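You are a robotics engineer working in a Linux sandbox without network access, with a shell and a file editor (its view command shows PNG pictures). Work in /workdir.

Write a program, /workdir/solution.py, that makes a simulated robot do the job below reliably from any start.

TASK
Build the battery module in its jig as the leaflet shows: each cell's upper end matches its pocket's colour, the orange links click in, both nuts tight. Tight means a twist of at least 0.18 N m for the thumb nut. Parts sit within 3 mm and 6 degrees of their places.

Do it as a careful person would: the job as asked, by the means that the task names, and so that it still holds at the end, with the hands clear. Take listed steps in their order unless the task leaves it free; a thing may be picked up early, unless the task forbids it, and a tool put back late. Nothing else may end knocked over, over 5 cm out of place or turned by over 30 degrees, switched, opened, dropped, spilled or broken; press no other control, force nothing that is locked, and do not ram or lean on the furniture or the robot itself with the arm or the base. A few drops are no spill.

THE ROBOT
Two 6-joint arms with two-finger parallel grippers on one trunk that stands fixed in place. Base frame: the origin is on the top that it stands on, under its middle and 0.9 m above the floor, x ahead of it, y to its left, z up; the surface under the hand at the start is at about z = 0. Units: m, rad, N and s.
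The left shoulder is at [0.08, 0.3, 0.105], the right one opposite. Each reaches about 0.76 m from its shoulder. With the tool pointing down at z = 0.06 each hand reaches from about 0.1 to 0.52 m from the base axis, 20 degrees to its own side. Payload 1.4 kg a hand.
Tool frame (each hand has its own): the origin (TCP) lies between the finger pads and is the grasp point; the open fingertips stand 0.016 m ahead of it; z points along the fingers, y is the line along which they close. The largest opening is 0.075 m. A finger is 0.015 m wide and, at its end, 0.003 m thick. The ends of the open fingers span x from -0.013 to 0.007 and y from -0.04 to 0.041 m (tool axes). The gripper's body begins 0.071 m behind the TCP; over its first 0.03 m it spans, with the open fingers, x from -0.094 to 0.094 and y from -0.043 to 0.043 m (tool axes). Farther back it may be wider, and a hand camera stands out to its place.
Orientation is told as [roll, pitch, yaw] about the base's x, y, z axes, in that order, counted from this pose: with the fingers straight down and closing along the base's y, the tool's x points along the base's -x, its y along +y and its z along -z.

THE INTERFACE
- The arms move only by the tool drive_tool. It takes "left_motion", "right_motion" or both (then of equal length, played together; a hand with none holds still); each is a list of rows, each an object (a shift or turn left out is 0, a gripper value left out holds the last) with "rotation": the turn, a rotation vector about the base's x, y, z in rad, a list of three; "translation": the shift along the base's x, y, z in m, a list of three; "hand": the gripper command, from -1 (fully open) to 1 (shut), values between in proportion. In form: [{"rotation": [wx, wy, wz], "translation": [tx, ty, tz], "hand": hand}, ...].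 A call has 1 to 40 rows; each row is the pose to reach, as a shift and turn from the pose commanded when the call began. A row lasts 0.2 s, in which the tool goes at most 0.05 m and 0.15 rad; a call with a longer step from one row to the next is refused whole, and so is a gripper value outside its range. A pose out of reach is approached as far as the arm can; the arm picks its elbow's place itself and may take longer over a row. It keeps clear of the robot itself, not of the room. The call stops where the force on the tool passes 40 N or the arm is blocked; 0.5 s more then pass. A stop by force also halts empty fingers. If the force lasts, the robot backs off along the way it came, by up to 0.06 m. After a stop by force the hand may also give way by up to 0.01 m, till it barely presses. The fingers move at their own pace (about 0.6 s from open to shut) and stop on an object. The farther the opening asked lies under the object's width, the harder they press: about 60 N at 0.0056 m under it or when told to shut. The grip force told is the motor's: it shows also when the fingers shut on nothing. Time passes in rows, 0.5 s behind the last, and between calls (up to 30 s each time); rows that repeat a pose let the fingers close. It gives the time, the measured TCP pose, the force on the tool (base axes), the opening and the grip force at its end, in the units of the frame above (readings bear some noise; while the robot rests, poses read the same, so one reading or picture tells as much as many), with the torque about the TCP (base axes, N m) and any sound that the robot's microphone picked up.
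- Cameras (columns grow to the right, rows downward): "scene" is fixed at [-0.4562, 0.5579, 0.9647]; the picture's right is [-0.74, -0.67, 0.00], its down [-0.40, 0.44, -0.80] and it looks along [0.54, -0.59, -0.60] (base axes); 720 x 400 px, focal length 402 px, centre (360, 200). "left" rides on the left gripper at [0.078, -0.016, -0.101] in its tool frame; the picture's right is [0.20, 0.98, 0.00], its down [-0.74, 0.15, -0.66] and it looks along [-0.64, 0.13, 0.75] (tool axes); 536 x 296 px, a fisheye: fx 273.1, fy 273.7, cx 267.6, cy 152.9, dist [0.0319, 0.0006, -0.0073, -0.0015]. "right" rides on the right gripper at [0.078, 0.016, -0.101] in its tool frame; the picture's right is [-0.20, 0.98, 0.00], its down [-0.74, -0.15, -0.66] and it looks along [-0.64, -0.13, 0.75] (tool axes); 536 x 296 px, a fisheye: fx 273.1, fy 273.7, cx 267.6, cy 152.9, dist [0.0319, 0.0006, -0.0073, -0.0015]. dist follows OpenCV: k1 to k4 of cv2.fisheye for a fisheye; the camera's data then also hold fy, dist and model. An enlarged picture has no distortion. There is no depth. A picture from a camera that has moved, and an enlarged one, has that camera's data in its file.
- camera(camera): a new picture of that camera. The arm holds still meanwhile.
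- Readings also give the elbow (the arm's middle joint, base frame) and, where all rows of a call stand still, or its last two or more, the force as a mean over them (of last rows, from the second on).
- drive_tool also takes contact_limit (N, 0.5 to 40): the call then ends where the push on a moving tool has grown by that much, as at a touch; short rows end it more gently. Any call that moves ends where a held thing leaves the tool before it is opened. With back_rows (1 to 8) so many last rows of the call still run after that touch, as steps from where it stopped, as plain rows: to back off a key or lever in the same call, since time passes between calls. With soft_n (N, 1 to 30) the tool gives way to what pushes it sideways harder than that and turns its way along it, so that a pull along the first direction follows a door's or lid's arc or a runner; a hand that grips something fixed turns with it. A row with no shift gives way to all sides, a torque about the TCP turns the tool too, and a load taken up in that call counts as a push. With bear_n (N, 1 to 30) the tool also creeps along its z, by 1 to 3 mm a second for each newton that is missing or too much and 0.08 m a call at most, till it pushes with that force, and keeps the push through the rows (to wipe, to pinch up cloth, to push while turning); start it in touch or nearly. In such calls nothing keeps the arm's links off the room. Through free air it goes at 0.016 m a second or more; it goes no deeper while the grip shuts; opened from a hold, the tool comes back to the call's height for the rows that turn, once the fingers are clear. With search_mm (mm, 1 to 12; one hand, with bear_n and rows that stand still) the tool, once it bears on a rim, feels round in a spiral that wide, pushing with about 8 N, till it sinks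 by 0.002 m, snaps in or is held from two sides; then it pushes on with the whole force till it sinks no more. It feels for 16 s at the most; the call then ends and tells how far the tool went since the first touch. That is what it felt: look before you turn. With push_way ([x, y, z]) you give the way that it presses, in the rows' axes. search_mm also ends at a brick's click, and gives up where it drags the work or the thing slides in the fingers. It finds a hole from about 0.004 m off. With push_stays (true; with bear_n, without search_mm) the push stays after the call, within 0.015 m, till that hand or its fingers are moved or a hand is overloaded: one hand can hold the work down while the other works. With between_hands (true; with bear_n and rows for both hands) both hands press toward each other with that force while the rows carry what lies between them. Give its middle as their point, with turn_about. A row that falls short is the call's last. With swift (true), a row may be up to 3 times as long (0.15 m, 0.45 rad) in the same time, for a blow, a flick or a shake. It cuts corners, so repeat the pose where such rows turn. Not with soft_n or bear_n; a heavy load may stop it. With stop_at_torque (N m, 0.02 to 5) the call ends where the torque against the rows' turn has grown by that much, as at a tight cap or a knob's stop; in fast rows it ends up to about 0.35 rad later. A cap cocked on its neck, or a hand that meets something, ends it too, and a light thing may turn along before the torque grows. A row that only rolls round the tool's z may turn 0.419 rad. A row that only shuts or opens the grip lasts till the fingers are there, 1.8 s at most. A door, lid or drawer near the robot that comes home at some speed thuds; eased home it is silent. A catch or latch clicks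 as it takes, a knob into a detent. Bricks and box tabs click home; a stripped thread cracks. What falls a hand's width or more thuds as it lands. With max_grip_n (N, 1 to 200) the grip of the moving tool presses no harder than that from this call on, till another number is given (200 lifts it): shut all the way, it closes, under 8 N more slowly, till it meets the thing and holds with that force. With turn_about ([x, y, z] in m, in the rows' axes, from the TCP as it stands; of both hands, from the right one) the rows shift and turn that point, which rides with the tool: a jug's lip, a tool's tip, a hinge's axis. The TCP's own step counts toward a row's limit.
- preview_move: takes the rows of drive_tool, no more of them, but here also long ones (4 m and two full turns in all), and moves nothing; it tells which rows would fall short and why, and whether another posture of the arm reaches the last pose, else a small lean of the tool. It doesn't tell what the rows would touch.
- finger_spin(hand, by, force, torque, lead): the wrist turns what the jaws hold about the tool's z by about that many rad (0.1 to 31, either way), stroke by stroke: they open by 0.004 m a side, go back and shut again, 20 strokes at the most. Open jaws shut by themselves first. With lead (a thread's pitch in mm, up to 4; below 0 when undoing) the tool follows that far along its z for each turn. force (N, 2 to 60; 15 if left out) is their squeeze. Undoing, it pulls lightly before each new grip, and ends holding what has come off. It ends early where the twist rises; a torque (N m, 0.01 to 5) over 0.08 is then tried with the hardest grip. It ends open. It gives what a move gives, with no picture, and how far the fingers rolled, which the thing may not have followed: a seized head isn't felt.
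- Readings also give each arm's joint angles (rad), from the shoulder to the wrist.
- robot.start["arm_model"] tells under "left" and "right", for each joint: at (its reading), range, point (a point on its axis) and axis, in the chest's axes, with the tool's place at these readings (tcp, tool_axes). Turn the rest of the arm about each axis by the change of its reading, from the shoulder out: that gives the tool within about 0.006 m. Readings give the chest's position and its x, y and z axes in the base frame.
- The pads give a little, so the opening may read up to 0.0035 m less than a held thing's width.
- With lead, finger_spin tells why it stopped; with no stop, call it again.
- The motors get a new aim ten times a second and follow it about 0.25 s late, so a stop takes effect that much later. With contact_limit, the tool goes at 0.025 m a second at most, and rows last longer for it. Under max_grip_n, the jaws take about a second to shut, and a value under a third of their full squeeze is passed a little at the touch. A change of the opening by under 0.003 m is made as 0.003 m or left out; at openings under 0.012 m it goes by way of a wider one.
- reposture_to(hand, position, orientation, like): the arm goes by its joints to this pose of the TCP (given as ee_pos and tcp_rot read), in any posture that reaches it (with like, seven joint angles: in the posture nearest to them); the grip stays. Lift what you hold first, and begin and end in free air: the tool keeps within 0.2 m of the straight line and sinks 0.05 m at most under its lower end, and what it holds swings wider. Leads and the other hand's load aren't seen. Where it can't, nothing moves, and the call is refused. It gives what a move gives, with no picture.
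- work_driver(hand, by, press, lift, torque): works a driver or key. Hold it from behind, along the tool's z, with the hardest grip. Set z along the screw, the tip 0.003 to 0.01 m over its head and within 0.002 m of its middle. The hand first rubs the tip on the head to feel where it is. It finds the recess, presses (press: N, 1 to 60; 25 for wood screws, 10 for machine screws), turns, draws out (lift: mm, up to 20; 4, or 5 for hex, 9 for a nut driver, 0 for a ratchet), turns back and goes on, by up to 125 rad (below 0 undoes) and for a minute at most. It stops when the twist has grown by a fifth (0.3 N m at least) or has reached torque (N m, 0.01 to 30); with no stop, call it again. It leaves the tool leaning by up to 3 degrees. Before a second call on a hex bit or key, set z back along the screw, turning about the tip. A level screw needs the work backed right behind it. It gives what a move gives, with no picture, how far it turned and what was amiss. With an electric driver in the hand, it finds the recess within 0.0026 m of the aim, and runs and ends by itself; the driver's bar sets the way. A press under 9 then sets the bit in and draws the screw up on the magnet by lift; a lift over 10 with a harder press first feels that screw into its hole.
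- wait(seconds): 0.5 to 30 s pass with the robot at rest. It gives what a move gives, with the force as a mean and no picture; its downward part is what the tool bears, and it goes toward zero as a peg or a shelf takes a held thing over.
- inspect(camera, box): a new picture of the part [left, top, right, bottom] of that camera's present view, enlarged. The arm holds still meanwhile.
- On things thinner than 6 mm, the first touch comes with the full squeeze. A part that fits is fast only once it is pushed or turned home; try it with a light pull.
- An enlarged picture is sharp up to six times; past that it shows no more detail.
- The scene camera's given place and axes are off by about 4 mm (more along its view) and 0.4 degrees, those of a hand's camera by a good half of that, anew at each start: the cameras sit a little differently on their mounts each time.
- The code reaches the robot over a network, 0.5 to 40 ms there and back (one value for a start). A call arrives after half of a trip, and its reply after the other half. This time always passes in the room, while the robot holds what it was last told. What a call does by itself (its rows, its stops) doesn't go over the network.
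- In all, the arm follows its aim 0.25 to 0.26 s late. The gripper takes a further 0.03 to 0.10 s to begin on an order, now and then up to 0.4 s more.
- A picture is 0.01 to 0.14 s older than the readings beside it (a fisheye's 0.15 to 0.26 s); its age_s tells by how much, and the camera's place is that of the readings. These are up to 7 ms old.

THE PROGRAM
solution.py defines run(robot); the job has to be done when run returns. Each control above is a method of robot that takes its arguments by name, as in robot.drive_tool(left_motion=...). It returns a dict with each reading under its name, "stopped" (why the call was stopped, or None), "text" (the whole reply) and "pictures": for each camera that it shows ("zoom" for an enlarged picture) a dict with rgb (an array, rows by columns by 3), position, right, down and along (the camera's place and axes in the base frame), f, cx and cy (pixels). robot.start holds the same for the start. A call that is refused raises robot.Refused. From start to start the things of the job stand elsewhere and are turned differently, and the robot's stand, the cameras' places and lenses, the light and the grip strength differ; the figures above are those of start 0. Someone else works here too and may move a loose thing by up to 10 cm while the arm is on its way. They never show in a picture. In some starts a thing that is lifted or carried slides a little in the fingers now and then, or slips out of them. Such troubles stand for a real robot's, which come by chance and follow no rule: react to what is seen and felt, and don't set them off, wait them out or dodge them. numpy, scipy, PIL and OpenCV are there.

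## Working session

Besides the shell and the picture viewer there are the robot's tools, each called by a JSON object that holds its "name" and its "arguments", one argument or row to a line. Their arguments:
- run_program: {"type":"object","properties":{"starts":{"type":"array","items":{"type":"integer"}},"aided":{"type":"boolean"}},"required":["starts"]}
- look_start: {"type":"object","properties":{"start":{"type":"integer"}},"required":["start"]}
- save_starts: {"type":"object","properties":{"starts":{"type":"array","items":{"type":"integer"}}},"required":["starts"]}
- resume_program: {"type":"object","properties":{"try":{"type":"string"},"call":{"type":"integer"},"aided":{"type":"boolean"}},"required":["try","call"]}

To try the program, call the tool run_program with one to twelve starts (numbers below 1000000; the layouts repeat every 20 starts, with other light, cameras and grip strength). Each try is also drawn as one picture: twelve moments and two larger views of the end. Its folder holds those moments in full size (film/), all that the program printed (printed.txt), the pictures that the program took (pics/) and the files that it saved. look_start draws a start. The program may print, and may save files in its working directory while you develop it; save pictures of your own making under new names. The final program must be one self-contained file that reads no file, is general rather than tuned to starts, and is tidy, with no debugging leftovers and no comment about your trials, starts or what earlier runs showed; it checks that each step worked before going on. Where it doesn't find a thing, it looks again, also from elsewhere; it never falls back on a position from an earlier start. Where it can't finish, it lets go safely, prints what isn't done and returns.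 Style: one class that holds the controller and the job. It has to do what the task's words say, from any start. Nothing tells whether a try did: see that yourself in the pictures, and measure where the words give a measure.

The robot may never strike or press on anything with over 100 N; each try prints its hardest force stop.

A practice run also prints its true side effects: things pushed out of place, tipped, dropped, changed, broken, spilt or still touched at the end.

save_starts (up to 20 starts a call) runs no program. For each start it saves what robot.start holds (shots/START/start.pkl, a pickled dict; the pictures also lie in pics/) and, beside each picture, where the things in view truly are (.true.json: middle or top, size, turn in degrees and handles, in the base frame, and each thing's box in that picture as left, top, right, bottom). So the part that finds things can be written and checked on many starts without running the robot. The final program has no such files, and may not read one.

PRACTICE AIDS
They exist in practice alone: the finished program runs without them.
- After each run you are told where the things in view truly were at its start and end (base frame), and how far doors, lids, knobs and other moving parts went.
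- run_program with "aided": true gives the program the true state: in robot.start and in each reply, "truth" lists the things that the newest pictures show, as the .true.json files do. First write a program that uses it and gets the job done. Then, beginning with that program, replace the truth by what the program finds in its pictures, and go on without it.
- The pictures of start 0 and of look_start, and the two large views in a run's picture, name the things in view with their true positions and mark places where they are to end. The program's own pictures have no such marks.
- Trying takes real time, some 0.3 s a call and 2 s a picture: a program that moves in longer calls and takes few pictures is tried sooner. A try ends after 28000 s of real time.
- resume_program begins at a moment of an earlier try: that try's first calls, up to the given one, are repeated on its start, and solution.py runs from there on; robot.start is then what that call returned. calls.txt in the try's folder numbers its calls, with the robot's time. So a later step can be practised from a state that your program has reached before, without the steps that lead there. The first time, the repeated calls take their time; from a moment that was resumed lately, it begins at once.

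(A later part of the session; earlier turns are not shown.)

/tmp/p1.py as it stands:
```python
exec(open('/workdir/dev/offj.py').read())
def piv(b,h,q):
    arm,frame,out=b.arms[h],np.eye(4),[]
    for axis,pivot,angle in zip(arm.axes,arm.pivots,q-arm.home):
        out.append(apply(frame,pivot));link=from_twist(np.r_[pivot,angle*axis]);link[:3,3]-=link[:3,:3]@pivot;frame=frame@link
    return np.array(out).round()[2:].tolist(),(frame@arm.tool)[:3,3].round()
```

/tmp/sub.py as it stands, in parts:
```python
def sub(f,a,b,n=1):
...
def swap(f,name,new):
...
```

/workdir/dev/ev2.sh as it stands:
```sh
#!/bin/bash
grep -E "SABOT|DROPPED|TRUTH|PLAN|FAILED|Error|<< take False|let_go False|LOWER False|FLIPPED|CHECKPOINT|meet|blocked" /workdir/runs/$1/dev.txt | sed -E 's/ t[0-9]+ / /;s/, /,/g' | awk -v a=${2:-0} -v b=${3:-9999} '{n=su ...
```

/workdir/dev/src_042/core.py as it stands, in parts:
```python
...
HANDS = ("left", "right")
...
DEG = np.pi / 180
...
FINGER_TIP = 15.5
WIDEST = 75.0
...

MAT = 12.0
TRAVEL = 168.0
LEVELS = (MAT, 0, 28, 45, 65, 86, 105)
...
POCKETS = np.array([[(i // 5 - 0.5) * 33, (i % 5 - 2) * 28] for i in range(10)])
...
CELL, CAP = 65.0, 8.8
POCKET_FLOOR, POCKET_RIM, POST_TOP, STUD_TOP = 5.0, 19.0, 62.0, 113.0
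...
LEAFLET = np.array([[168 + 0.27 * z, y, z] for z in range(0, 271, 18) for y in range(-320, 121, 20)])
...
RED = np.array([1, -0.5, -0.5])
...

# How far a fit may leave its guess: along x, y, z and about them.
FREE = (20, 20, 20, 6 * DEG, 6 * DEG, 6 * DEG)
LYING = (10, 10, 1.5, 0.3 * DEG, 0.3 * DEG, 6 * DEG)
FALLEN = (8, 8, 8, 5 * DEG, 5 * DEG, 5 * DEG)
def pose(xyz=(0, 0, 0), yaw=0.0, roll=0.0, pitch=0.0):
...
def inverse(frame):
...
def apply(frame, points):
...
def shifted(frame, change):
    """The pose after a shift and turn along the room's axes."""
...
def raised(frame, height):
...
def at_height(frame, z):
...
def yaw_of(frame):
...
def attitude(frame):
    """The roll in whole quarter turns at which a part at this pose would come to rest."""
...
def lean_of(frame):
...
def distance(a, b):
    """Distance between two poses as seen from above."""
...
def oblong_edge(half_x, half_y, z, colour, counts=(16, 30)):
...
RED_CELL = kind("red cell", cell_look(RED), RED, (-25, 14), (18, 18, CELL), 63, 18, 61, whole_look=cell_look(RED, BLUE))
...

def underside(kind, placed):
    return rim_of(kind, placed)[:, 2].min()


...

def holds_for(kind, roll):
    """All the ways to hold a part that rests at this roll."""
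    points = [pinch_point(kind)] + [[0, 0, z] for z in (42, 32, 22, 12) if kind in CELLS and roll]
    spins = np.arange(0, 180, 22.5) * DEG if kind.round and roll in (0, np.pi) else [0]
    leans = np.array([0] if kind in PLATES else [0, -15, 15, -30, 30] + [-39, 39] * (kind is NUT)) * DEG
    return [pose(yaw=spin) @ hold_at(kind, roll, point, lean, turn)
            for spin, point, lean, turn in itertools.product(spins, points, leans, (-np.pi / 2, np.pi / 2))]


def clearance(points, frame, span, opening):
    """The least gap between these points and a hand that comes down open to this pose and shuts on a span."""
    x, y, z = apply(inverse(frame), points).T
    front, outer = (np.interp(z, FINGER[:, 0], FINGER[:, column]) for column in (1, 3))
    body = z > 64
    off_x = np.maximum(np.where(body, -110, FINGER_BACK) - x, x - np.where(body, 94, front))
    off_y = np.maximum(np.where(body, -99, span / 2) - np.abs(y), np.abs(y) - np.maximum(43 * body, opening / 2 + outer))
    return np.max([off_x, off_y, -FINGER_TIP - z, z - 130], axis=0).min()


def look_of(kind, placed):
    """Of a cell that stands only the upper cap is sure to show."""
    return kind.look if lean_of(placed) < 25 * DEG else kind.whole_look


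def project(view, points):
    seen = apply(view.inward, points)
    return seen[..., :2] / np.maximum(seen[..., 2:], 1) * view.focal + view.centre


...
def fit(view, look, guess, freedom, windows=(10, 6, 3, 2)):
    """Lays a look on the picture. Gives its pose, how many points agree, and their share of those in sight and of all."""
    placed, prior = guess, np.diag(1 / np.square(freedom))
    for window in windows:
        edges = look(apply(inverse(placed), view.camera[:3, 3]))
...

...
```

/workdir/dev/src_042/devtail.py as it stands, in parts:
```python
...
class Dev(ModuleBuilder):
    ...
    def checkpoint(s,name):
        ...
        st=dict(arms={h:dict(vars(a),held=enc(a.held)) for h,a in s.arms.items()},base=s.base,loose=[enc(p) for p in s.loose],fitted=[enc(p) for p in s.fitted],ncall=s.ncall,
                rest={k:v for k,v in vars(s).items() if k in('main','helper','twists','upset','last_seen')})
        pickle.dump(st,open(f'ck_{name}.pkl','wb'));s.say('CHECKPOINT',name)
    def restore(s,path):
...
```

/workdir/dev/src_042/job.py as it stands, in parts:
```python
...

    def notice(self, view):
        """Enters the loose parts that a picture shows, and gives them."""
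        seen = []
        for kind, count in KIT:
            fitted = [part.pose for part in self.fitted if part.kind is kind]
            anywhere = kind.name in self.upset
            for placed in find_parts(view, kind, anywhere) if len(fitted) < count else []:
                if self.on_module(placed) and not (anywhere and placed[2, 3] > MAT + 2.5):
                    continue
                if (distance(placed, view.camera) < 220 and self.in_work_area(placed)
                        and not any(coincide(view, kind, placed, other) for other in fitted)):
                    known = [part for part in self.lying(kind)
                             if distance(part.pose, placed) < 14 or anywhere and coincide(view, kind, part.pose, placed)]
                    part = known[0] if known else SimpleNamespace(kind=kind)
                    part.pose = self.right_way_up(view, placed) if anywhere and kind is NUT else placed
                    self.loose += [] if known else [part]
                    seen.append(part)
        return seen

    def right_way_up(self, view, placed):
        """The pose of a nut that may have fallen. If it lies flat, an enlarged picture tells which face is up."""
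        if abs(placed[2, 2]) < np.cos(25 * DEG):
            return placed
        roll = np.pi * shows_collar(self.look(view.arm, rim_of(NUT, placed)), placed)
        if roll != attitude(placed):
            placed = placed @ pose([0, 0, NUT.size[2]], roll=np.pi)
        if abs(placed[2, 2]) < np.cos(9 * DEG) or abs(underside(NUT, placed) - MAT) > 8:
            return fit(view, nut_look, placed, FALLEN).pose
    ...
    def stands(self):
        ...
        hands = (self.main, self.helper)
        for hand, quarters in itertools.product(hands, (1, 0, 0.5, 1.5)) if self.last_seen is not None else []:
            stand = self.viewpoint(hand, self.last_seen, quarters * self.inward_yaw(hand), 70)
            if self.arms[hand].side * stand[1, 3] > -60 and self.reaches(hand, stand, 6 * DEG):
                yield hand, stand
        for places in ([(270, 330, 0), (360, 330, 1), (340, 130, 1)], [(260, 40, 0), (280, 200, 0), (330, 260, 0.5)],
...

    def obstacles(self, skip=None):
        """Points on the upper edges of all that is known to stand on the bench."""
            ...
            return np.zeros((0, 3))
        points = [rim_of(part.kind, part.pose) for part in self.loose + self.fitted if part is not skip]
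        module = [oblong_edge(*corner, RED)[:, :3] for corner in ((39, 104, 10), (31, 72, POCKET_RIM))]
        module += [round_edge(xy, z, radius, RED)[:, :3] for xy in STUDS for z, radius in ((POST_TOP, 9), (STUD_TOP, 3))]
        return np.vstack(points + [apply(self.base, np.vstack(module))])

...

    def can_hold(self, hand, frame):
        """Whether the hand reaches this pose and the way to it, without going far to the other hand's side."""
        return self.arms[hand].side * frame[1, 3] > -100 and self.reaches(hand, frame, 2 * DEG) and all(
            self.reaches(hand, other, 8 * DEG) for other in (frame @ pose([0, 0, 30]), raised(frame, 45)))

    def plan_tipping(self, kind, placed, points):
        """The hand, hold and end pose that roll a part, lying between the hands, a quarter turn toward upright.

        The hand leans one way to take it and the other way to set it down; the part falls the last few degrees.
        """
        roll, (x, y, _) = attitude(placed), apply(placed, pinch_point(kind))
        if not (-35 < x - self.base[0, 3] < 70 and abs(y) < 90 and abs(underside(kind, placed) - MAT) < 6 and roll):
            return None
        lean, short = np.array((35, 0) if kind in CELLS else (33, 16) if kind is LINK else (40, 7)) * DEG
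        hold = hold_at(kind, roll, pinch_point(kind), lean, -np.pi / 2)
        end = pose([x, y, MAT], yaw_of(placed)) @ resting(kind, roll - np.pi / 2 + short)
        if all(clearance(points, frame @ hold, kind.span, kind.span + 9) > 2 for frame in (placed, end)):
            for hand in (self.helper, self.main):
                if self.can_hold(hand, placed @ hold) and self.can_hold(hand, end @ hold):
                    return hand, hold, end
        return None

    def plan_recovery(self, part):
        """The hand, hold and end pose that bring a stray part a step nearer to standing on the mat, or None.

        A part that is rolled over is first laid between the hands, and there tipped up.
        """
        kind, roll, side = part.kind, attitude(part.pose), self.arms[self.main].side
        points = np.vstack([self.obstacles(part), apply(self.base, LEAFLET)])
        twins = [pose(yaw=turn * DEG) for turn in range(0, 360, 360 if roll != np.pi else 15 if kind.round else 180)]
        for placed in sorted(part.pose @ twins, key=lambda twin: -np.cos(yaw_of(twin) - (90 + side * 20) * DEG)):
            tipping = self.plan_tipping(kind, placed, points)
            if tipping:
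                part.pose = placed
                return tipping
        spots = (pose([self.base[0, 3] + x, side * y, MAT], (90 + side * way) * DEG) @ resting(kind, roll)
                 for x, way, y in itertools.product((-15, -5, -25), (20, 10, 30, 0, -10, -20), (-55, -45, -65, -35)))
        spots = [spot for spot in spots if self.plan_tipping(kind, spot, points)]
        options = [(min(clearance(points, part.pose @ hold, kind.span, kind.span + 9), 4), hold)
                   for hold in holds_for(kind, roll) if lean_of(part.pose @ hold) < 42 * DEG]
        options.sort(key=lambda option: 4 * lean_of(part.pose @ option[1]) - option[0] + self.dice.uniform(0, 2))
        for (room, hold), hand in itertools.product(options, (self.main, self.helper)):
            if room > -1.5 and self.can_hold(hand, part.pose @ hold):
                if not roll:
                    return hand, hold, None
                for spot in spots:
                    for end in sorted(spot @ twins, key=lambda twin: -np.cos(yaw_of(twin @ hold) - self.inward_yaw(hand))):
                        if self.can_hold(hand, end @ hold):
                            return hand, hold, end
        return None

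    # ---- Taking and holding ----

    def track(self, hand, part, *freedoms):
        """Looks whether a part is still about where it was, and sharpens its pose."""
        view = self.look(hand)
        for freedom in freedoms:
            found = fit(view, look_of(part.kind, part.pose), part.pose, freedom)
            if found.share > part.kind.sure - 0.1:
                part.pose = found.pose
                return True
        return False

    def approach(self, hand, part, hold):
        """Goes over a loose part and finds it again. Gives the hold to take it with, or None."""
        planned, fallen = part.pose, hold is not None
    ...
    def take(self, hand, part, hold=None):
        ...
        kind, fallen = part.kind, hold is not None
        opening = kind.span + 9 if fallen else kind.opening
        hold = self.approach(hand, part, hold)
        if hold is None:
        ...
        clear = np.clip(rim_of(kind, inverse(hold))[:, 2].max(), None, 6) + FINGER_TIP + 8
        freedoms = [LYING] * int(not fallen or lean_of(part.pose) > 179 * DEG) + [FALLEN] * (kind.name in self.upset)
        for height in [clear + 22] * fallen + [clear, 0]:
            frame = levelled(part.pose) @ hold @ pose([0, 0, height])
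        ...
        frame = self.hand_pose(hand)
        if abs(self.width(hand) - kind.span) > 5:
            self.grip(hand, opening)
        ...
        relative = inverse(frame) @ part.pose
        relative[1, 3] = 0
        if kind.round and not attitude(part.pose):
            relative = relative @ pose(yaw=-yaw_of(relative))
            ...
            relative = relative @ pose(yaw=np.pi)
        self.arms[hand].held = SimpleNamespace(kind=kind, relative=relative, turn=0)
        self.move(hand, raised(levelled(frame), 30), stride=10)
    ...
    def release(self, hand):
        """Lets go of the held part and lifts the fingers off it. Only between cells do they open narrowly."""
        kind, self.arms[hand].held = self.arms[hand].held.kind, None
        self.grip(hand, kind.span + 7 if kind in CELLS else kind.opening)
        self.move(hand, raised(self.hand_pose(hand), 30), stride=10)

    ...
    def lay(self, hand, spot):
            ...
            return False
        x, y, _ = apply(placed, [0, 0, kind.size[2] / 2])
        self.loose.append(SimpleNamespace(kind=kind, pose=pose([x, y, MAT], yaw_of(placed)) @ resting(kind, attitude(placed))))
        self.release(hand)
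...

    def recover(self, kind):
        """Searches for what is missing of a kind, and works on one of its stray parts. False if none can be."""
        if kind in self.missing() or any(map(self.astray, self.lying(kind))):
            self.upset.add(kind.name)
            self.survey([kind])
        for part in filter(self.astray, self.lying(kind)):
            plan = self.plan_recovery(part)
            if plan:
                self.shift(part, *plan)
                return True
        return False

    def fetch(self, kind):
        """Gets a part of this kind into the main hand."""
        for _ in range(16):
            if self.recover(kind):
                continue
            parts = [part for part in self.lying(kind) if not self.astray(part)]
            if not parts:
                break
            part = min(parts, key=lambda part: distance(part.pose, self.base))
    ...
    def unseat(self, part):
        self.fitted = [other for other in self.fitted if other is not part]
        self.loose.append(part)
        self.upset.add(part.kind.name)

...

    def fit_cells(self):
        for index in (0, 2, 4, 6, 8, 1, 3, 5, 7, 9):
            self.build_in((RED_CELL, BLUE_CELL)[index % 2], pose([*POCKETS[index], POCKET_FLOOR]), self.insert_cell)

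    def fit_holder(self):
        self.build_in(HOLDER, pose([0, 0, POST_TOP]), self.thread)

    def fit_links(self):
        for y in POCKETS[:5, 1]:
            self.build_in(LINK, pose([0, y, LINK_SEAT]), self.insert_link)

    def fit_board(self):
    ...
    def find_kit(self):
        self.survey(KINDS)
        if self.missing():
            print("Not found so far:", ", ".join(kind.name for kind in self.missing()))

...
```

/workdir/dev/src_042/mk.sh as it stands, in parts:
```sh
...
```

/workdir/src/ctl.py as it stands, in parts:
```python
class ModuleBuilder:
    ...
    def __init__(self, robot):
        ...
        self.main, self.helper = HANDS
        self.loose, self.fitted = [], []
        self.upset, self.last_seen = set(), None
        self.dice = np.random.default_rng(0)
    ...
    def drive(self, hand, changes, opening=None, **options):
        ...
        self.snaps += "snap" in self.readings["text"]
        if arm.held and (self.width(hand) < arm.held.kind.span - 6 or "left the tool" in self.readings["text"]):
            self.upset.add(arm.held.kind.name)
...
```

View /tmp/m.png

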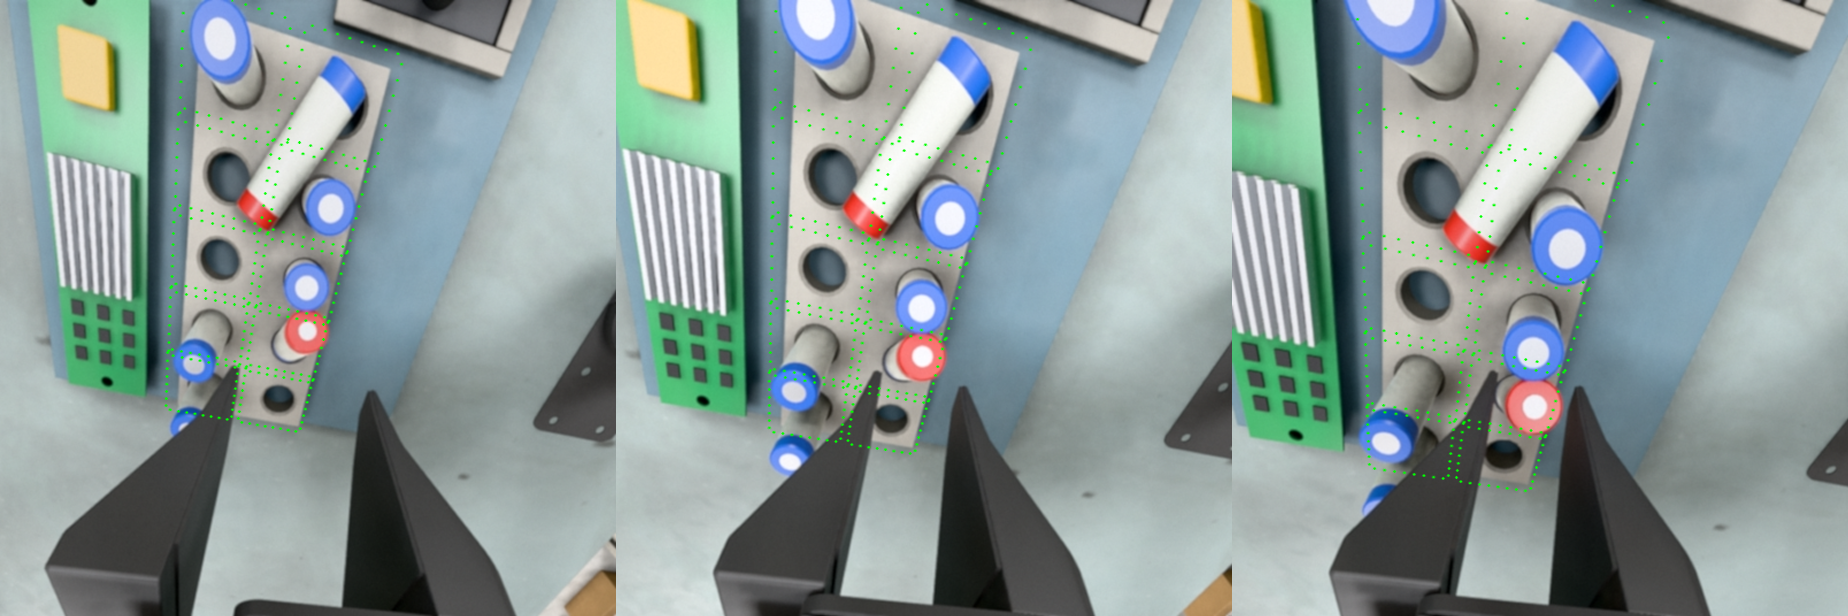

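```bash
cd /workdir/src; python3 - <<'E'
exec(open('/tmp/sub.py').read())
# ---- core
sub('core.py','''MAT = 12.0
TRAVEL''','''MAT, RACK_TOP = 12.0, 27.0
TRAVEL''')
sub('core.py','# How far a fit may leave its guess: along x, y, z and about them.',"# How far a fit may leave its guess: along the room's axes and about them.")
sub('core.py','''    placed, prior = guess, np.diag(1 / np.square(freedom))
''','''    axes = np.kron(np.eye(2), guess[:3, :3])
    placed, prior = guess, axes.T @ np.diag(1 / np.square(freedom)) @ axes
''')
swap('core.py','holds_for','''
def holds_for(kind, roll):
    """All the ways to hold a part that rests at this roll. A lying cell may also be held by its ends."""
    lying_cell = kind in CELLS and roll > 0
    points = [pinch_point(kind)] + [[0, 0, z] for z in (42, 32, 22, 12) if lying_cell]
    spins = np.arange(0, 180, 22.5) * DEG if kind.round and roll in (0, np.pi) else [0]
    leans = np.array([0] if kind in PLATES else [0, -15, 15, -30, 30] + [-39, 39] * (kind is NUT)) * DEG
    holds = [pose(yaw=spin) @ hold_at(kind, roll, point, lean, turn)
             for spin, point, lean, turn in itertools.product(spins, points, leans, (-np.pi / 2, np.pi / 2))]
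    return holds + [pose([0, 0, CELL / 2], lean, -roll) @ pose([0, 0, FINGER_TIP - 5], turn)
                    for lean, turn in itertools.product(leans, (0, np.pi)) if lying_cell]


def tipping(kind, roll):
    """The leaning hold for rolling a part a quarter turn toward upright, and the roll at which it is let go."""
    lean, short = np.array((35, 3) if kind in CELLS else (33, 16) if kind is LINK else (40, 7)) * DEG
    return hold_at(kind, roll, pinch_point(kind), lean, -np.pi / 2), roll - np.pi / 2 + short


def span_of(kind, hold):
    """How wide a part is between the fingers in this hold."""
    return kind.size[2] if abs(hold[2, 1]) > 0.7 else kind.span


def room_for(points, kind, placed, hold):
    """The least gap between these points and a hand that takes a stray part with this hold."""
    return clearance(points, placed @ hold, span_of(kind, hold), span_of(kind, hold) + 9)
''')
sub('core.py','''def underside(kind, placed):''','''def middle_of(kind, placed):
    return apply(placed, [0, 0, kind.size[2] / 2])


def underside(kind, placed):''')
# ---- ctl
sub('ctl.py','''        self.loose, self.fitted = [], []
''','''        self.loose, self.fitted, self.rack = [], [], []
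''')
sub('ctl.py','self.width(hand) < arm.held.kind.span - 6','self.width(hand) < arm.held.span - 6')
# ---- job
swap('job.py','notice','''
    def notice(self, view):
        """Enters the loose parts that a picture shows, and gives them."""
        seen = []
        for kind, count in KIT:
            fitted = [part.pose for part in self.fitted if part.kind is kind]
            anywhere = kind.name in self.upset
            for placed in find_parts(view, kind, anywhere) if len(fitted) < count else []:
                if (self.on_module(placed) and not (anywhere and placed[2, 3] > MAT + 2.5)
                        or distance(placed, view.camera) > 220 or not self.in_work_area(placed)
                        or any(coincide(view, kind, placed, other) for other in fitted)):
                    continue
                known = [part for part in self.lying(kind)
                         if distance(part.pose, placed) < 14 or anywhere and coincide(view, kind, part.pose, placed)]
                if known or not attitude(placed) or self.unclaimed(kind, placed):
                    part = known[0] if known else SimpleNamespace(kind=kind)
                    doubtful = anywhere and (kind is NUT or kind not in PLATES and lean_of(placed) > 9 * DEG)
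                    part.pose = self.scrutinise(view, kind, placed) if doubtful else placed
                    self.loose += [] if known else [part]
                    seen.append(part)
        return seen

    def unclaimed(self, kind, placed):
        """Whether a fallen part is a missing one of this kind. A lying cell passes for either colour."""
        return kind in self.missing() and all(
            np.linalg.norm(middle_of(part.kind, part.pose) - middle_of(kind, placed)) > 12 for part in self.loose if part.kind in CELLS)
''')
swap('job.py','right_way_up','''
    def scrutinise(self, view, kind, placed):
        """Sharpens the pose of a part that may have fallen in an enlarged picture, which also tells a nut's upper face."""
        enlarged = self.look(view.arm, np.vstack([rim_of(kind, shifted(placed, step)) for step in 12 * np.r_[np.eye(3), -np.eye(3)]]))
        if kind is NUT and abs(placed[2, 2]) > np.cos(25 * DEG):
            roll = np.pi * shows_collar(enlarged, placed)
            if roll != attitude(placed):
                placed = placed @ pose([0, 0, NUT.size[2]], roll=np.pi)
            if abs(placed[2, 2]) > np.cos(9 * DEG) and abs(underside(NUT, placed) - MAT) < 8:
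                return fit(view, nut_look, pose([*placed[:2, 3], MAT]) @ resting(NUT, roll), LYING).pose
        found = fit(self.unobstructed(enlarged, kind, placed), look_of(kind, placed), placed, FALLEN, (14, 9, 6, 4))
        return found.pose if found.share > 0.4 else placed

    def unobstructed(self, view, kind, placed):
        """The view without the standing cells that are nearer to the camera than a part at this pose."""
        range_ = distance(pose(middle_of(kind, placed)), view.camera)
        return without(view, *(rim_of(part.kind, part.pose) for part in self.standing_cells()
                               if distance(part.pose, view.camera) < range_ and distance(part.pose, placed) > 8))

    def standing_cells(self):
        """The cells that stand upright and are not yet covered by the holder."""
        covered = any(part.kind is HOLDER for part in self.fitted)
        return [part for part in self.loose + self.fitted if part.kind in CELLS and lean_of(part.pose) < 6 * DEG and not covered]
''')
sub('job.py','''        for hand, quarters in itertools.product(hands, (1, 0, 0.5, 1.5)) if self.last_seen is not None else []:
            stand = self.viewpoint(hand, self.last_seen, quarters * self.inward_yaw(hand), 70)
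''','''        for hand, quarters in itertools.product(hands, (1, 0, 0.5, 1.5)) if self.last_seen is not None else []:
            place = np.minimum(self.last_seen, self.base[:2, 3] + [110, np.inf])
            stand = self.viewpoint(hand, place, quarters * self.inward_yaw(hand), 70)
''')
sub('job.py','''        points = [rim_of(part.kind, part.pose) for part in self.loose + self.fitted if part is not skip]
''','''        points = [rim_of(part.kind, part.pose) for part in self.loose + self.fitted if all(part is not other for other in skip)]
''')
sub('job.py','def obstacles(self, skip=None):','def obstacles(self, *skip):')
sub('job.py','return np.vstack(points + [apply(self.base, np.vstack(module))])','return np.vstack(points + self.rack + [apply(self.base, np.vstack(module))])')
swap('job.py','can_hold','''
    def can_hold(self, hand, frame):
        """Whether the hand reaches this pose and the way to it, clear of the leaflet and not far on the other hand's side."""
        arm, away = self.arms[hand], frame @ pose([0, 0, 45])
        if not (arm.side * frame[1, 3] > -100 and self.reaches(hand, frame, 2 * DEG)
                and all(self.reaches(hand, other, 8 * DEG) for other in (away, raised(frame, 45)))):
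            return False
        joints = self.chain(hand, self.solve(hand, away, arm.home)[0] + arm.offsets)[2] + arm.shift
        return np.linalg.norm(joints[:, None] - apply(self.base, LEAFLET), axis=2).min() > 60

    def hindrances(self, *skip):
        """The obstacles and the leaflet, which a leaning hand may meet too."""
        return np.vstack([self.obstacles(*skip), apply(self.base, LEAFLET)])

    def landings(self, kind, roll, hold, points):
        """Poses between the hands for a part at this roll, that leave room for this hold. The roomiest come first."""
        side, options = self.arms[self.main].side, []
        for x, y, yaw in itertools.product(range(-15, 51, 16), range(-85, 11, 19), range(0, 360, 12)):
            spot = pose([self.base[0, 3] + x, side * y, MAT], yaw * DEG) @ resting(kind, roll)
            around = np.linalg.norm(points[:, :2] - middle_of(kind, spot)[:2], axis=1).min() - kind.size.max() / 2
            options.append((min(room_for(points, kind, spot, hold), around - 5, 12) + self.dice.uniform(0, 2), spot))
        return [spot for room, spot in sorted(options, key=lambda option: -option[0]) if room > 6]
''')
swap('job.py','plan_tipping','''
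    def tipping_spots(self, kind, roll, points):
        """A few poses between the hands from which a rolled-over part can be tipped up, even if it lands a little turned."""
        hold, _ = tipping(kind, roll)
        spots = (spot for spot in self.landings(kind, roll, hold, points) if any(
            all(self.can_hold(hand, shifted(spot, [0, 0, 0, 0, 0, turn * DEG]) @ hold) for turn in (-7, 7)) for hand in HANDS))
        return list(itertools.islice(spots, 12))

    def ways_to_hold(self, part, holds, points, least):
        """Those of these holds that leave enough room, each with a hand that can take it, the better ones first."""
        options = [(min(room_for(points, part.kind, part.pose, hold), 4), lean_of(part.pose @ hold), hold) for hold in holds]
        options.sort(key=lambda option: 4 * option[1] - option[0] + self.dice.uniform(0, 2))
        for (room, lean, hold), hand in itertools.product(options, (self.main, self.helper)):
            if room > least and lean < 44 * DEG and self.can_hold(hand, part.pose @ hold):
                yield hand, hold
''')
swap('job.py','plan_recovery','''
    def plan_recovery(self, part):
        """The hand, hold and end pose that bring a stray part a step nearer to standing on the mat, or None.

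        A part that is rolled over is tipped up a quarter turn: the hand leans one way to take it and the other
        way to set it down. Where there is no room for that, it is first laid between the hands.
        """
        kind, roll, points = part.kind, attitude(part.pose), self.hindrances(part)
        if not roll:
            return next(((hand, hold, None) for hand, hold in self.ways_to_hold(part, holds_for(kind, 0), points, -1.5)), None)
        twins = [pose(yaw=turn * DEG) for turn in range(0, 360, 360 if roll != np.pi else 15 if kind.round else 180)]
        hold, end_roll = tipping(kind, roll)
        if underside(kind, part.pose) > MAT - 6:
            for hand, way in itertools.islice(self.ways_to_hold(part, [twin @ hold for twin in twins], points, 2), 2):
                for end in self.landings(kind, end_roll, hold, points):
                    if self.can_hold(hand, end @ hold):
                        return hand, way, end @ hold @ inverse(way)
        spots = None
        for hand, hold in self.ways_to_hold(part, holds_for(kind, roll), points, -1.5):
            spots = self.tipping_spots(kind, roll, points) if spots is None else spots
            for end in (spot @ twin for spot in spots for twin in twins):
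                if room_for(points, kind, end, hold) > 2 and self.can_hold(hand, end @ hold):
                    return hand, hold, end
        return None

    def plan_room(self, part):
        """The standing cell that keeps the hands from a stray part, and the hand, hold and end pose to put it aside, or None."""
        cells = [cell for cell in self.standing_cells() if cell is not part]
        ways = self.ways_to_hold(part, holds_for(part.kind, attitude(part.pose)), self.hindrances(part, *cells), -1.5)
        groups = [[cell for cell in cells if room_for(rim_of(cell.kind, cell.pose), part.kind, part.pose, hold) < 1] for _, hold in ways]
        spots = [self.base @ pose([-24, self.arms[self.main].side * y]) for y in range(135, 286, 25)]
        for cell in itertools.chain(*sorted(groups, key=len)):
            frame, points = self.plan_take(self.main, cell), self.obstacles(cell)
            for spot in sorted(spots, key=lambda spot: -distance(spot, part.pose)) if frame is not None else []:
                end = self.plan_grip(self.main, cell.kind, spot, cell.kind.opening, cell)
                if end is not None and np.linalg.norm(points[:, :2] - spot[:2, 3], axis=1).min() > 20:
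                    return cell, self.main, inverse(cell.pose) @ frame, at_height(end, MAT)
        return None
''')
swap('job.py','track','''
    def track(self, hand, part, *freedoms):
        """Looks whether a part is still about where it was, and sharpens its pose."""
        view = self.look(hand)
        view = self.unobstructed(view, part.kind, part.pose) if attitude(part.pose) else view
        for freedom in freedoms:
            found = fit(view, look_of(part.kind, part.pose), part.pose, freedom)
            if found.share > part.kind.sure - 0.1:
                part.pose = found.pose
                return True
        return False
''')
sub('job.py','''        opening = kind.span + 9 if fallen else kind.opening
''','''        span = span_of(kind, hold) if fallen else kind.span
        opening = span + 9 if fallen else kind.opening
''')
sub('job.py','''        freedoms = [LYING] * int(not fallen or lean_of(part.pose) > 179 * DEG) + [FALLEN] * (kind.name in self.upset)
''','''        freedoms = [LYING] + [FALLEN] * (kind.name in self.upset)
''')
sub('job.py','if abs(self.width(hand) - kind.span) > 5:','if abs(self.width(hand) - span) > 5:')
sub('job.py','        relative[1, 3] = 0\n','        relative[1, 3] = -round(relative[1, 2]) * span / 2\n')
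sub('job.py','SimpleNamespace(kind=kind, relative=relative, turn=0)','SimpleNamespace(kind=kind, span=span, relative=relative, turn=0)')
sub('job.py','''        kind, self.arms[hand].held = self.arms[hand].held.kind, None
        self.grip(hand, kind.span + 7 if kind in CELLS else kind.opening)
''','''        held, self.arms[hand].held = self.arms[hand].held, None
        self.grip(hand, held.span + 7 if held.kind in CELLS else held.kind.opening)
''')
sub('job.py','''        x, y, _ = apply(placed, [0, 0, kind.size[2] / 2])
''','''        x, y, _ = middle_of(kind, placed)
''')
swap('job.py','recover','''
    def recover(self, kind):
        """Searches for what is missing of a kind, and works on one of its stray parts. False if none can be."""
        if kind in self.missing() or any(map(self.astray, self.lying(kind))):
            self.upset.add(kind.name)
            self.survey([kind])
        strays = list(filter(self.astray, self.lying(kind)))
        for part in strays:
            plan = self.plan_recovery(part)
            if plan:
                self.shift(part, *plan)
                return True
        for part in strays:
            plan = (len(strays) == len(self.lying(kind)) or self.on_module(part.pose)) and self.plan_room(part)
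            if plan:
                self.unseat(plan[0])
                self.shift(*plan)
                return True
        return False
''')
sub('job.py','''        for _ in range(16):
            if self.recover(kind):''','''        self.snags = 0
        for _ in range(24):
            if self.recover(kind):''')
sub('job.py','''        self.fitted = [other for other in self.fitted if other is not part]
        self.loose.append(part)
''','''        self.fitted = [other for other in self.fitted if other is not part]
        self.loose = [other for other in self.loose if other is not part] + [part]
''')
swap('job.py','fit_cells','''
    def fit_cells(self):
        """Fills the red pockets, then the blue ones, and again any whose cell had to make room meanwhile."""
        seats = [((RED_CELL, BLUE_CELL)[i % 2], pose([*POCKETS[i], POCKET_FLOOR])) for i in (0, 2, 4, 6, 8, 1, 3, 5, 7, 9)]
        for _ in range(25):
            empty = [(kind, seat) for kind, seat in seats if all(part.seat is not seat for part in self.fitted)]
            if not empty:
                return
            self.build_in(*empty[0], self.insert_cell)
        raise RuntimeError("the cells do not stay in their pockets")
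''')
sub('job.py','''        self.survey(KINDS)
''','''        self.survey(KINDS)
        self.rack = [oblong_edge(16.5, 16.5, RACK_TOP, RED, (8, 8))[:, :3] + [*cell.pose[:2, 3], 0] for cell in self.standing_cells()]
''')
E
grep -n "obstacles(" job.py ctl.py | cut -c1-140
```

```text
job.py:152:    def obstacles(self, *skip):
job.py:163:        points, options = self.obstacles(skip), []
job.py:203:        return np.vstack([self.obstacles(*skip), apply(self.base, LEAFLET)])
job.py:260:            frame, points = self.plan_take(self.main, cell), self.obstacles(cell)
job.py:368:        points, side = self.obstacles(), self.arms[self.main].side
ctl.py:151:        held, points = self.arms[hand].held, self.obstacles()
```

```bash
cd /workdir/src; python3 - <<'E'
exec(open('/tmp/sub.py').read())
sub('job.py','''        if underside(kind, part.pose) > MAT - 6:
            for hand, way in itertools.islice(self.ways_to_hold(part, [twin @ hold for twin in twins], points, 2), 2):
                for end in self.landings(kind, end_roll, hold, points):
                    if self.can_hold(hand, end @ hold):
                        return hand, way, end @ hold @ inverse(way)
''','''        if underside(kind, part.pose) > MAT - 6 and abs(lean_of(part.pose) - roll) < 6 * DEG:
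            for hand, way in itertools.islice(self.ways_to_hold(part, [twin @ hold for twin in twins], points, 2), 2):
                for end in self.landings(kind, end_roll, hold, points):
                    if self.can_hold(hand, end @ hold):
                        part.pose = part.pose @ way @ inverse(hold)
                        return hand, hold, end
''')
sub('job.py','''                known = [part for part in self.lying(kind)
                         if distance(part.pose, placed) < 14 or anywhere and coincide(view, kind, part.pose, placed)]
''','''                known = [part for part in self.lying(kind)
                         if apart(kind, part.pose, placed) < 14 or anywhere and coincide(view, kind, part.pose, placed)]
''')
sub('job.py','''        return kind in self.missing() and all(
            np.linalg.norm(middle_of(part.kind, part.pose) - middle_of(kind, placed)) > 12 for part in self.loose if part.kind in CELLS)
''','''        return kind in self.missing() and all(apart(kind, part.pose, placed) > 12 for part in self.loose if part.kind in CELLS)
''')
sub('core.py','''def underside(kind, placed):''','''def apart(kind, a, b):
    """How far the middles of parts at these two poses are apart."""
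    return np.linalg.norm(middle_of(kind, a) - middle_of(kind, b))


def underside(kind, placed):''')
E
cat > /tmp/p7.py <<'E'
exec(open('/tmp/p1.py').read())
import sys
def fresh(kind):
    b=restore('042_start9/ck_survey.pkl',20);b.dice=np.random.default_rng(0)
    b.rack=[oblong_edge(16.5, 16.5, RACK_TOP, RED, (8, 8))[:, :3] + [*cell.pose[:2, 3], 0] for cell in b.standing_cells()]
    if kind is RED_CELL: b.loose=[p for p in b.loose if p.kind is not RED_CELL]
    elif kind is LINK: b.loose=[p for p in b.loose if p.kind not in CELLS+[HOLDER]];b.loose.remove(b.lying(LINK)[0]) if 0 else None
    else: b.loose=b.lying(NUT)[:1]
    return b
def chain(kind,x,y,z,yaw,roll):
    b=fresh(kind);part=SimpleNamespace(kind=kind,pose=pose([x,y,z],yaw*DEG)@resting(kind,roll));b.loose.append(part);s='';t=time.time()
    for i in range(7):
        if not attitude(part.pose): s+=' OK' if not b.astray(part) else ' ASTRAY';break
        p=b.plan_recovery(part)
        if not p:
            r=b.plan_room(part)
            if not r: s+=' NONE';break
            r[0].pose=r[3];s+=f' room{r[3][1,3]:.0f}';continue
        h,hold,end=p;m=middle_of(kind,end);tip=attitude(end)!=attitude(part.pose)
        s+=f" {h[0]}:{'TIP' if tip else 'end' if span_of(kind,hold)!=kind.span else 'side'}{lean_of(part.pose@hold)/DEG:.0f}>({m[0]:.0f},{m[1]:.0f},{yaw_of(end)/DEG:.0f})"
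        part.pose=pose([*m[:2],MAT],yaw_of(end))@resting(kind,attitude(end))
    print(kind.name[:4],x,y,z,yaw,s,f'{time.time()-t:.0f}s',flush=True)
H=np.pi/2
if sys.argv[1]=='c':
    for a in [(311,163,12,0),(311,200,12,180),(303,273,28,30),(324,315,28,60),(306,330,28,0),(354,231,12,90),(242,270,12,100),(257,330,12,0),(218,-62,12,110),(107,402,0,40),(170,200,0,10),(180,60,0,130),(300,450,0,200),(256,127,31,20),(356,127,24,70),(400,230,12,90)]: chain(RED_CELL,*a,H)
else:
    for a in [(250,-30,12,0),(230,-100,12,70),(224,-250,12,200),(310,60,12,140),(190,20,0,10)]:
        for r in (H,2*H): chain(NUT,*a,r)
    for a in [(250,-30,12,0),(300,-80,12,70),(320,100,12,140),(256,127,86,10)]:
        for r in (H,2*H): chain(LINK,*a,r)
E
(python3 /tmp/p7.py c > /tmp/c.txt 2>&1 & python3 /tmp/p7.py n > /tmp/n.txt 2>&1; wait); cat /tmp/c.txt /tmp/n.txt
```

```text
red  311 163 12 0  NONE 0s
red  311 200 12 180  NONE 0s
red  303 273 28 30  l:side30>(288,-28,-60) l:TIP35>(304,-28,84) OK 1s
red  324 315 28 60  l:side0>(288,-28,-60) l:TIP35>(304,-28,84) OK 1s
red  306 330 28 0  room262 l:end0>(272,-66,-120) r:TIP35>(256,-47,72) OK 2s
red  354 231 12 90  l:end30>(304,-66,-120) r:TIP35>(272,-28,120) OK 1s
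red  242 270 12 100  l:side15>(240,-47,-72) l:TIP35>(304,-28,84) OK 1s
red  257 330 12 0  l:end30>(304,-66,-120) r:TIP35>(272,-28,120) OK 1s
red  218 -62 12 110  l:side0>(288,-28,-60) l:TIP35>(304,-28,84) OK 1s
red  107 402 0 40  l:side0>(240,-28,-108) r:TIP35>(272,-28,132) OK 1s
red  170 200 0 10  l:side0>(288,-28,-72) l:TIP35>(288,-28,72) OK 1s
red  180 60 0 130  l:side0>(240,-28,-108) r:TIP35>(272,-28,132) OK 1s
red  300 450 0 200  l:side0>(288,-28,-72) l:TIP35>(288,-28,72) OK 1s
red  256 127 31 20  l:end0>(304,-66,-120) r:TIP35>(272,-28,120) OK 1s
red  356 127 24 70  l:end0>(304,-66,-120) r:TIP35>(272,-28,120) OK 1s
red  400 230 12 90  NONE 0s
thum 250 -30 12 0  r:side30>(240,-47,24) r:TIP40>(288,-85,72) OK 1s
thum 250 -30 12 0  l:TIP40>(304,-47,96) l:side0>(256,-28,-60) l:TIP40>(240,-66,96) OK 2s
thum 230 -100 12 70  r:side0>(240,-47,24) r:TIP40>(288,-85,72) OK 1s
thum 230 -100 12 70  r:TIP40>(256,-66,-144) r:TIP40>(272,-9,-156) OK 1s
thum 224 -250 12 200  r:side0>(240,-47,24) r:TIP40>(288,-85,72) OK 1s
thum 224 -250 12 200  r:TIP40>(256,-66,-144) r:TIP40>(272,-9,-156) OK 1s
thum 310 60 12 140  l:side30>(256,-47,-72) l:TIP40>(288,-85,72) OK 1s
thum 310 60 12 140  l:side0>(272,-85,12) l:TIP40>(304,-28,96) l:side0>(240,-85,-108) r:TIP40>(240,-85,72) OK 2s
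thum 190 20 0 10  r:side0>(256,-28,-72) l:TIP40>(288,-85,84) OK 1s
thum 190 20 0 10  r:side0>(288,-47,-72) r:TIP40>(256,-47,132) l:side15>(240,-28,-72) l:TIP40>(272,-85,60) OK 2s
link 250 -30 12 0  r:side15>(256,-47,-72) l:TIP33>(256,-66,120) OK 1s
link 250 -30 12 0  r:side30>(256,-28,-48) l:TIP33>(256,-66,96) l:side0>(240,-28,48) r:TIP33>(304,-66,72) OK 3s
link 300 -80 12 70  r:side0>(256,-47,-72) l:TIP33>(256,-66,120) OK 1s
link 300 -80 12 70  r:TIP33>(256,-47,120) l:side0>(288,-47,-72) l:TIP33>(272,-66,120) OK 2s
link 320 100 12 140  NONE 0s
link 320 100 12 140  NONE 0s
link 256 127 86 10  l:side0>(256,-47,-72) l:TIP33>(256,-66,120) OK 1s
link 256 127 86 10  l:TIP33>(256,-47,120) l:side0>(288,-47,-72) l:TIP33>(272,-66,120) OK 2s
```

```bash
cd /workdir/src; cat > h9.py <<'E'
MAXCALLS=1900
def harness(robot,steps,salt=0):
    seed=salt+int(abs(robot.start['left_ee_pos'][0]*1e4+robot.start['right_ee_pos'][0]*1e8+sum(robot.start['left_joint angles'])*1e3+(robot.start['pictures']['scene']['rgb'].sum() if 'scene' in robot.start.get('pictures',{}) else 0)))
    H=SimpleNamespace(rng=np.random.default_rng(seed),left=None,b=None,drops=0);real=robot.drive_tool
    class R:
        start=robot.start;Refused=robot.Refused
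        def __getattr__(w,n): return getattr(robot,n)
        def drive_tool(w,**k):
            b=H.b;h='left' if 'left_motion' in k else 'right';held=b.arms[h].held;rows=k[h+'_motion']
            if held and H.left is not None and len(rows)>2:
                if H.left<len(rows)-2:
                    j=H.left;rows[:]=rows[:j+2]+[dict(rows[j+1]) for _ in range(3)];rows[j]['hand']=1-2*(held.span+5)/WIDEST
                    b.say('SABOTAGE',held.kind.name,j,len(rows),b.tag);H.left=None;H.drops+=1
                    r=dict(real(**k));r['text']+=' left the tool';r['stopped']='slip';return r
                H.left-=len(rows)-2
            return real(**k)
    def where(b,w):
        B=[t for t in b.truth or [] if 'lower' in t['name']]
        b.say('TRUTH',[(np.round(1000*np.array(t['centre'])-np.r_[[256,127]-b.base[:2,3],0]).astype(int).tolist(),round(t['yaw']),t.get('tilt')) for t in b.truth or [] if w in t['name'] and 'holder' not in t['name'] and (w=='nut' or t.get('tilt',0)>8)])
    def go(b):
        H.b=b;plan_recovery,plan_room=b.plan_recovery,b.plan_room
        def pr(p):
            where(b,{'ell':'module cell','ink':'link'}.get(p.kind.name[-3:],p.kind.name[-3:]));b.checkpoint(str(b.ncall));b.say('MID',middle_of(p.kind,p.pose).round());return plan_recovery(p)
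        def rm(p): r=plan_room(p);b.say('PLAN ROOM',r and (PP(r[0].pose),PP(r[3])));return r
        b.plan_recovery,b.plan_room=pr,rm
        steps(b,H)
    devrun(R(),go)
def trial(b,H,name,fn):
    n,d=b.ncall,H.drops
    try:
        fn()
        if H.drops>d or b.ncall-n>60: print(name,b.ncall-n,end='; ')
        return True
    except RuntimeError as e:
        b.say('FAILED',traceback.format_exc());print('FAILED',name,b.ncall,e,end='; ')
        for h in HANDS: b.clear_hand(h)
    finally: H.left=None
E
cat > x9.py <<'E'
def run(robot):
    def steps(b,H):
        b.prepare();b.find_kit();b.checkpoint('survey');build_in=b.build_in
        def bi(*a):
            H.left=int(H.rng.integers(5,26)) if H.rng.random()<.55 and not b.missing() and not any(attitude(p.pose) for p in b.loose) else None
            if not trial(b,H,a[0].name[0],lambda:build_in(*a)): raise KeyError('end')
        b.build_in=bi;b.fit_cells();audit(b,'cells')
    harness(robot,steps)
E
python3 - <<'E'
exec(open('/tmp/sub.py').read())
sub('devtail.py',"in('main','helper','twists','upset','last_seen')","in('main','helper','twists','upset','last_seen','rack')")
sub('devtail.py',"pickle.dump(st,open(f'ck_{name}.pkl','wb'));s.say('CHECKPOINT',name)","pickle.dump(st,open(f'ck_{name}.pkl','wb'))")
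E
sed -i 's/|CHECKPOINT//; s/TRUTH|PLAN/TRUTH|MID|PLAN/' ../dev/ev2.sh; ./mk.sh job.py devtail.py h9.py x9.py
```

```text
(no output)
```

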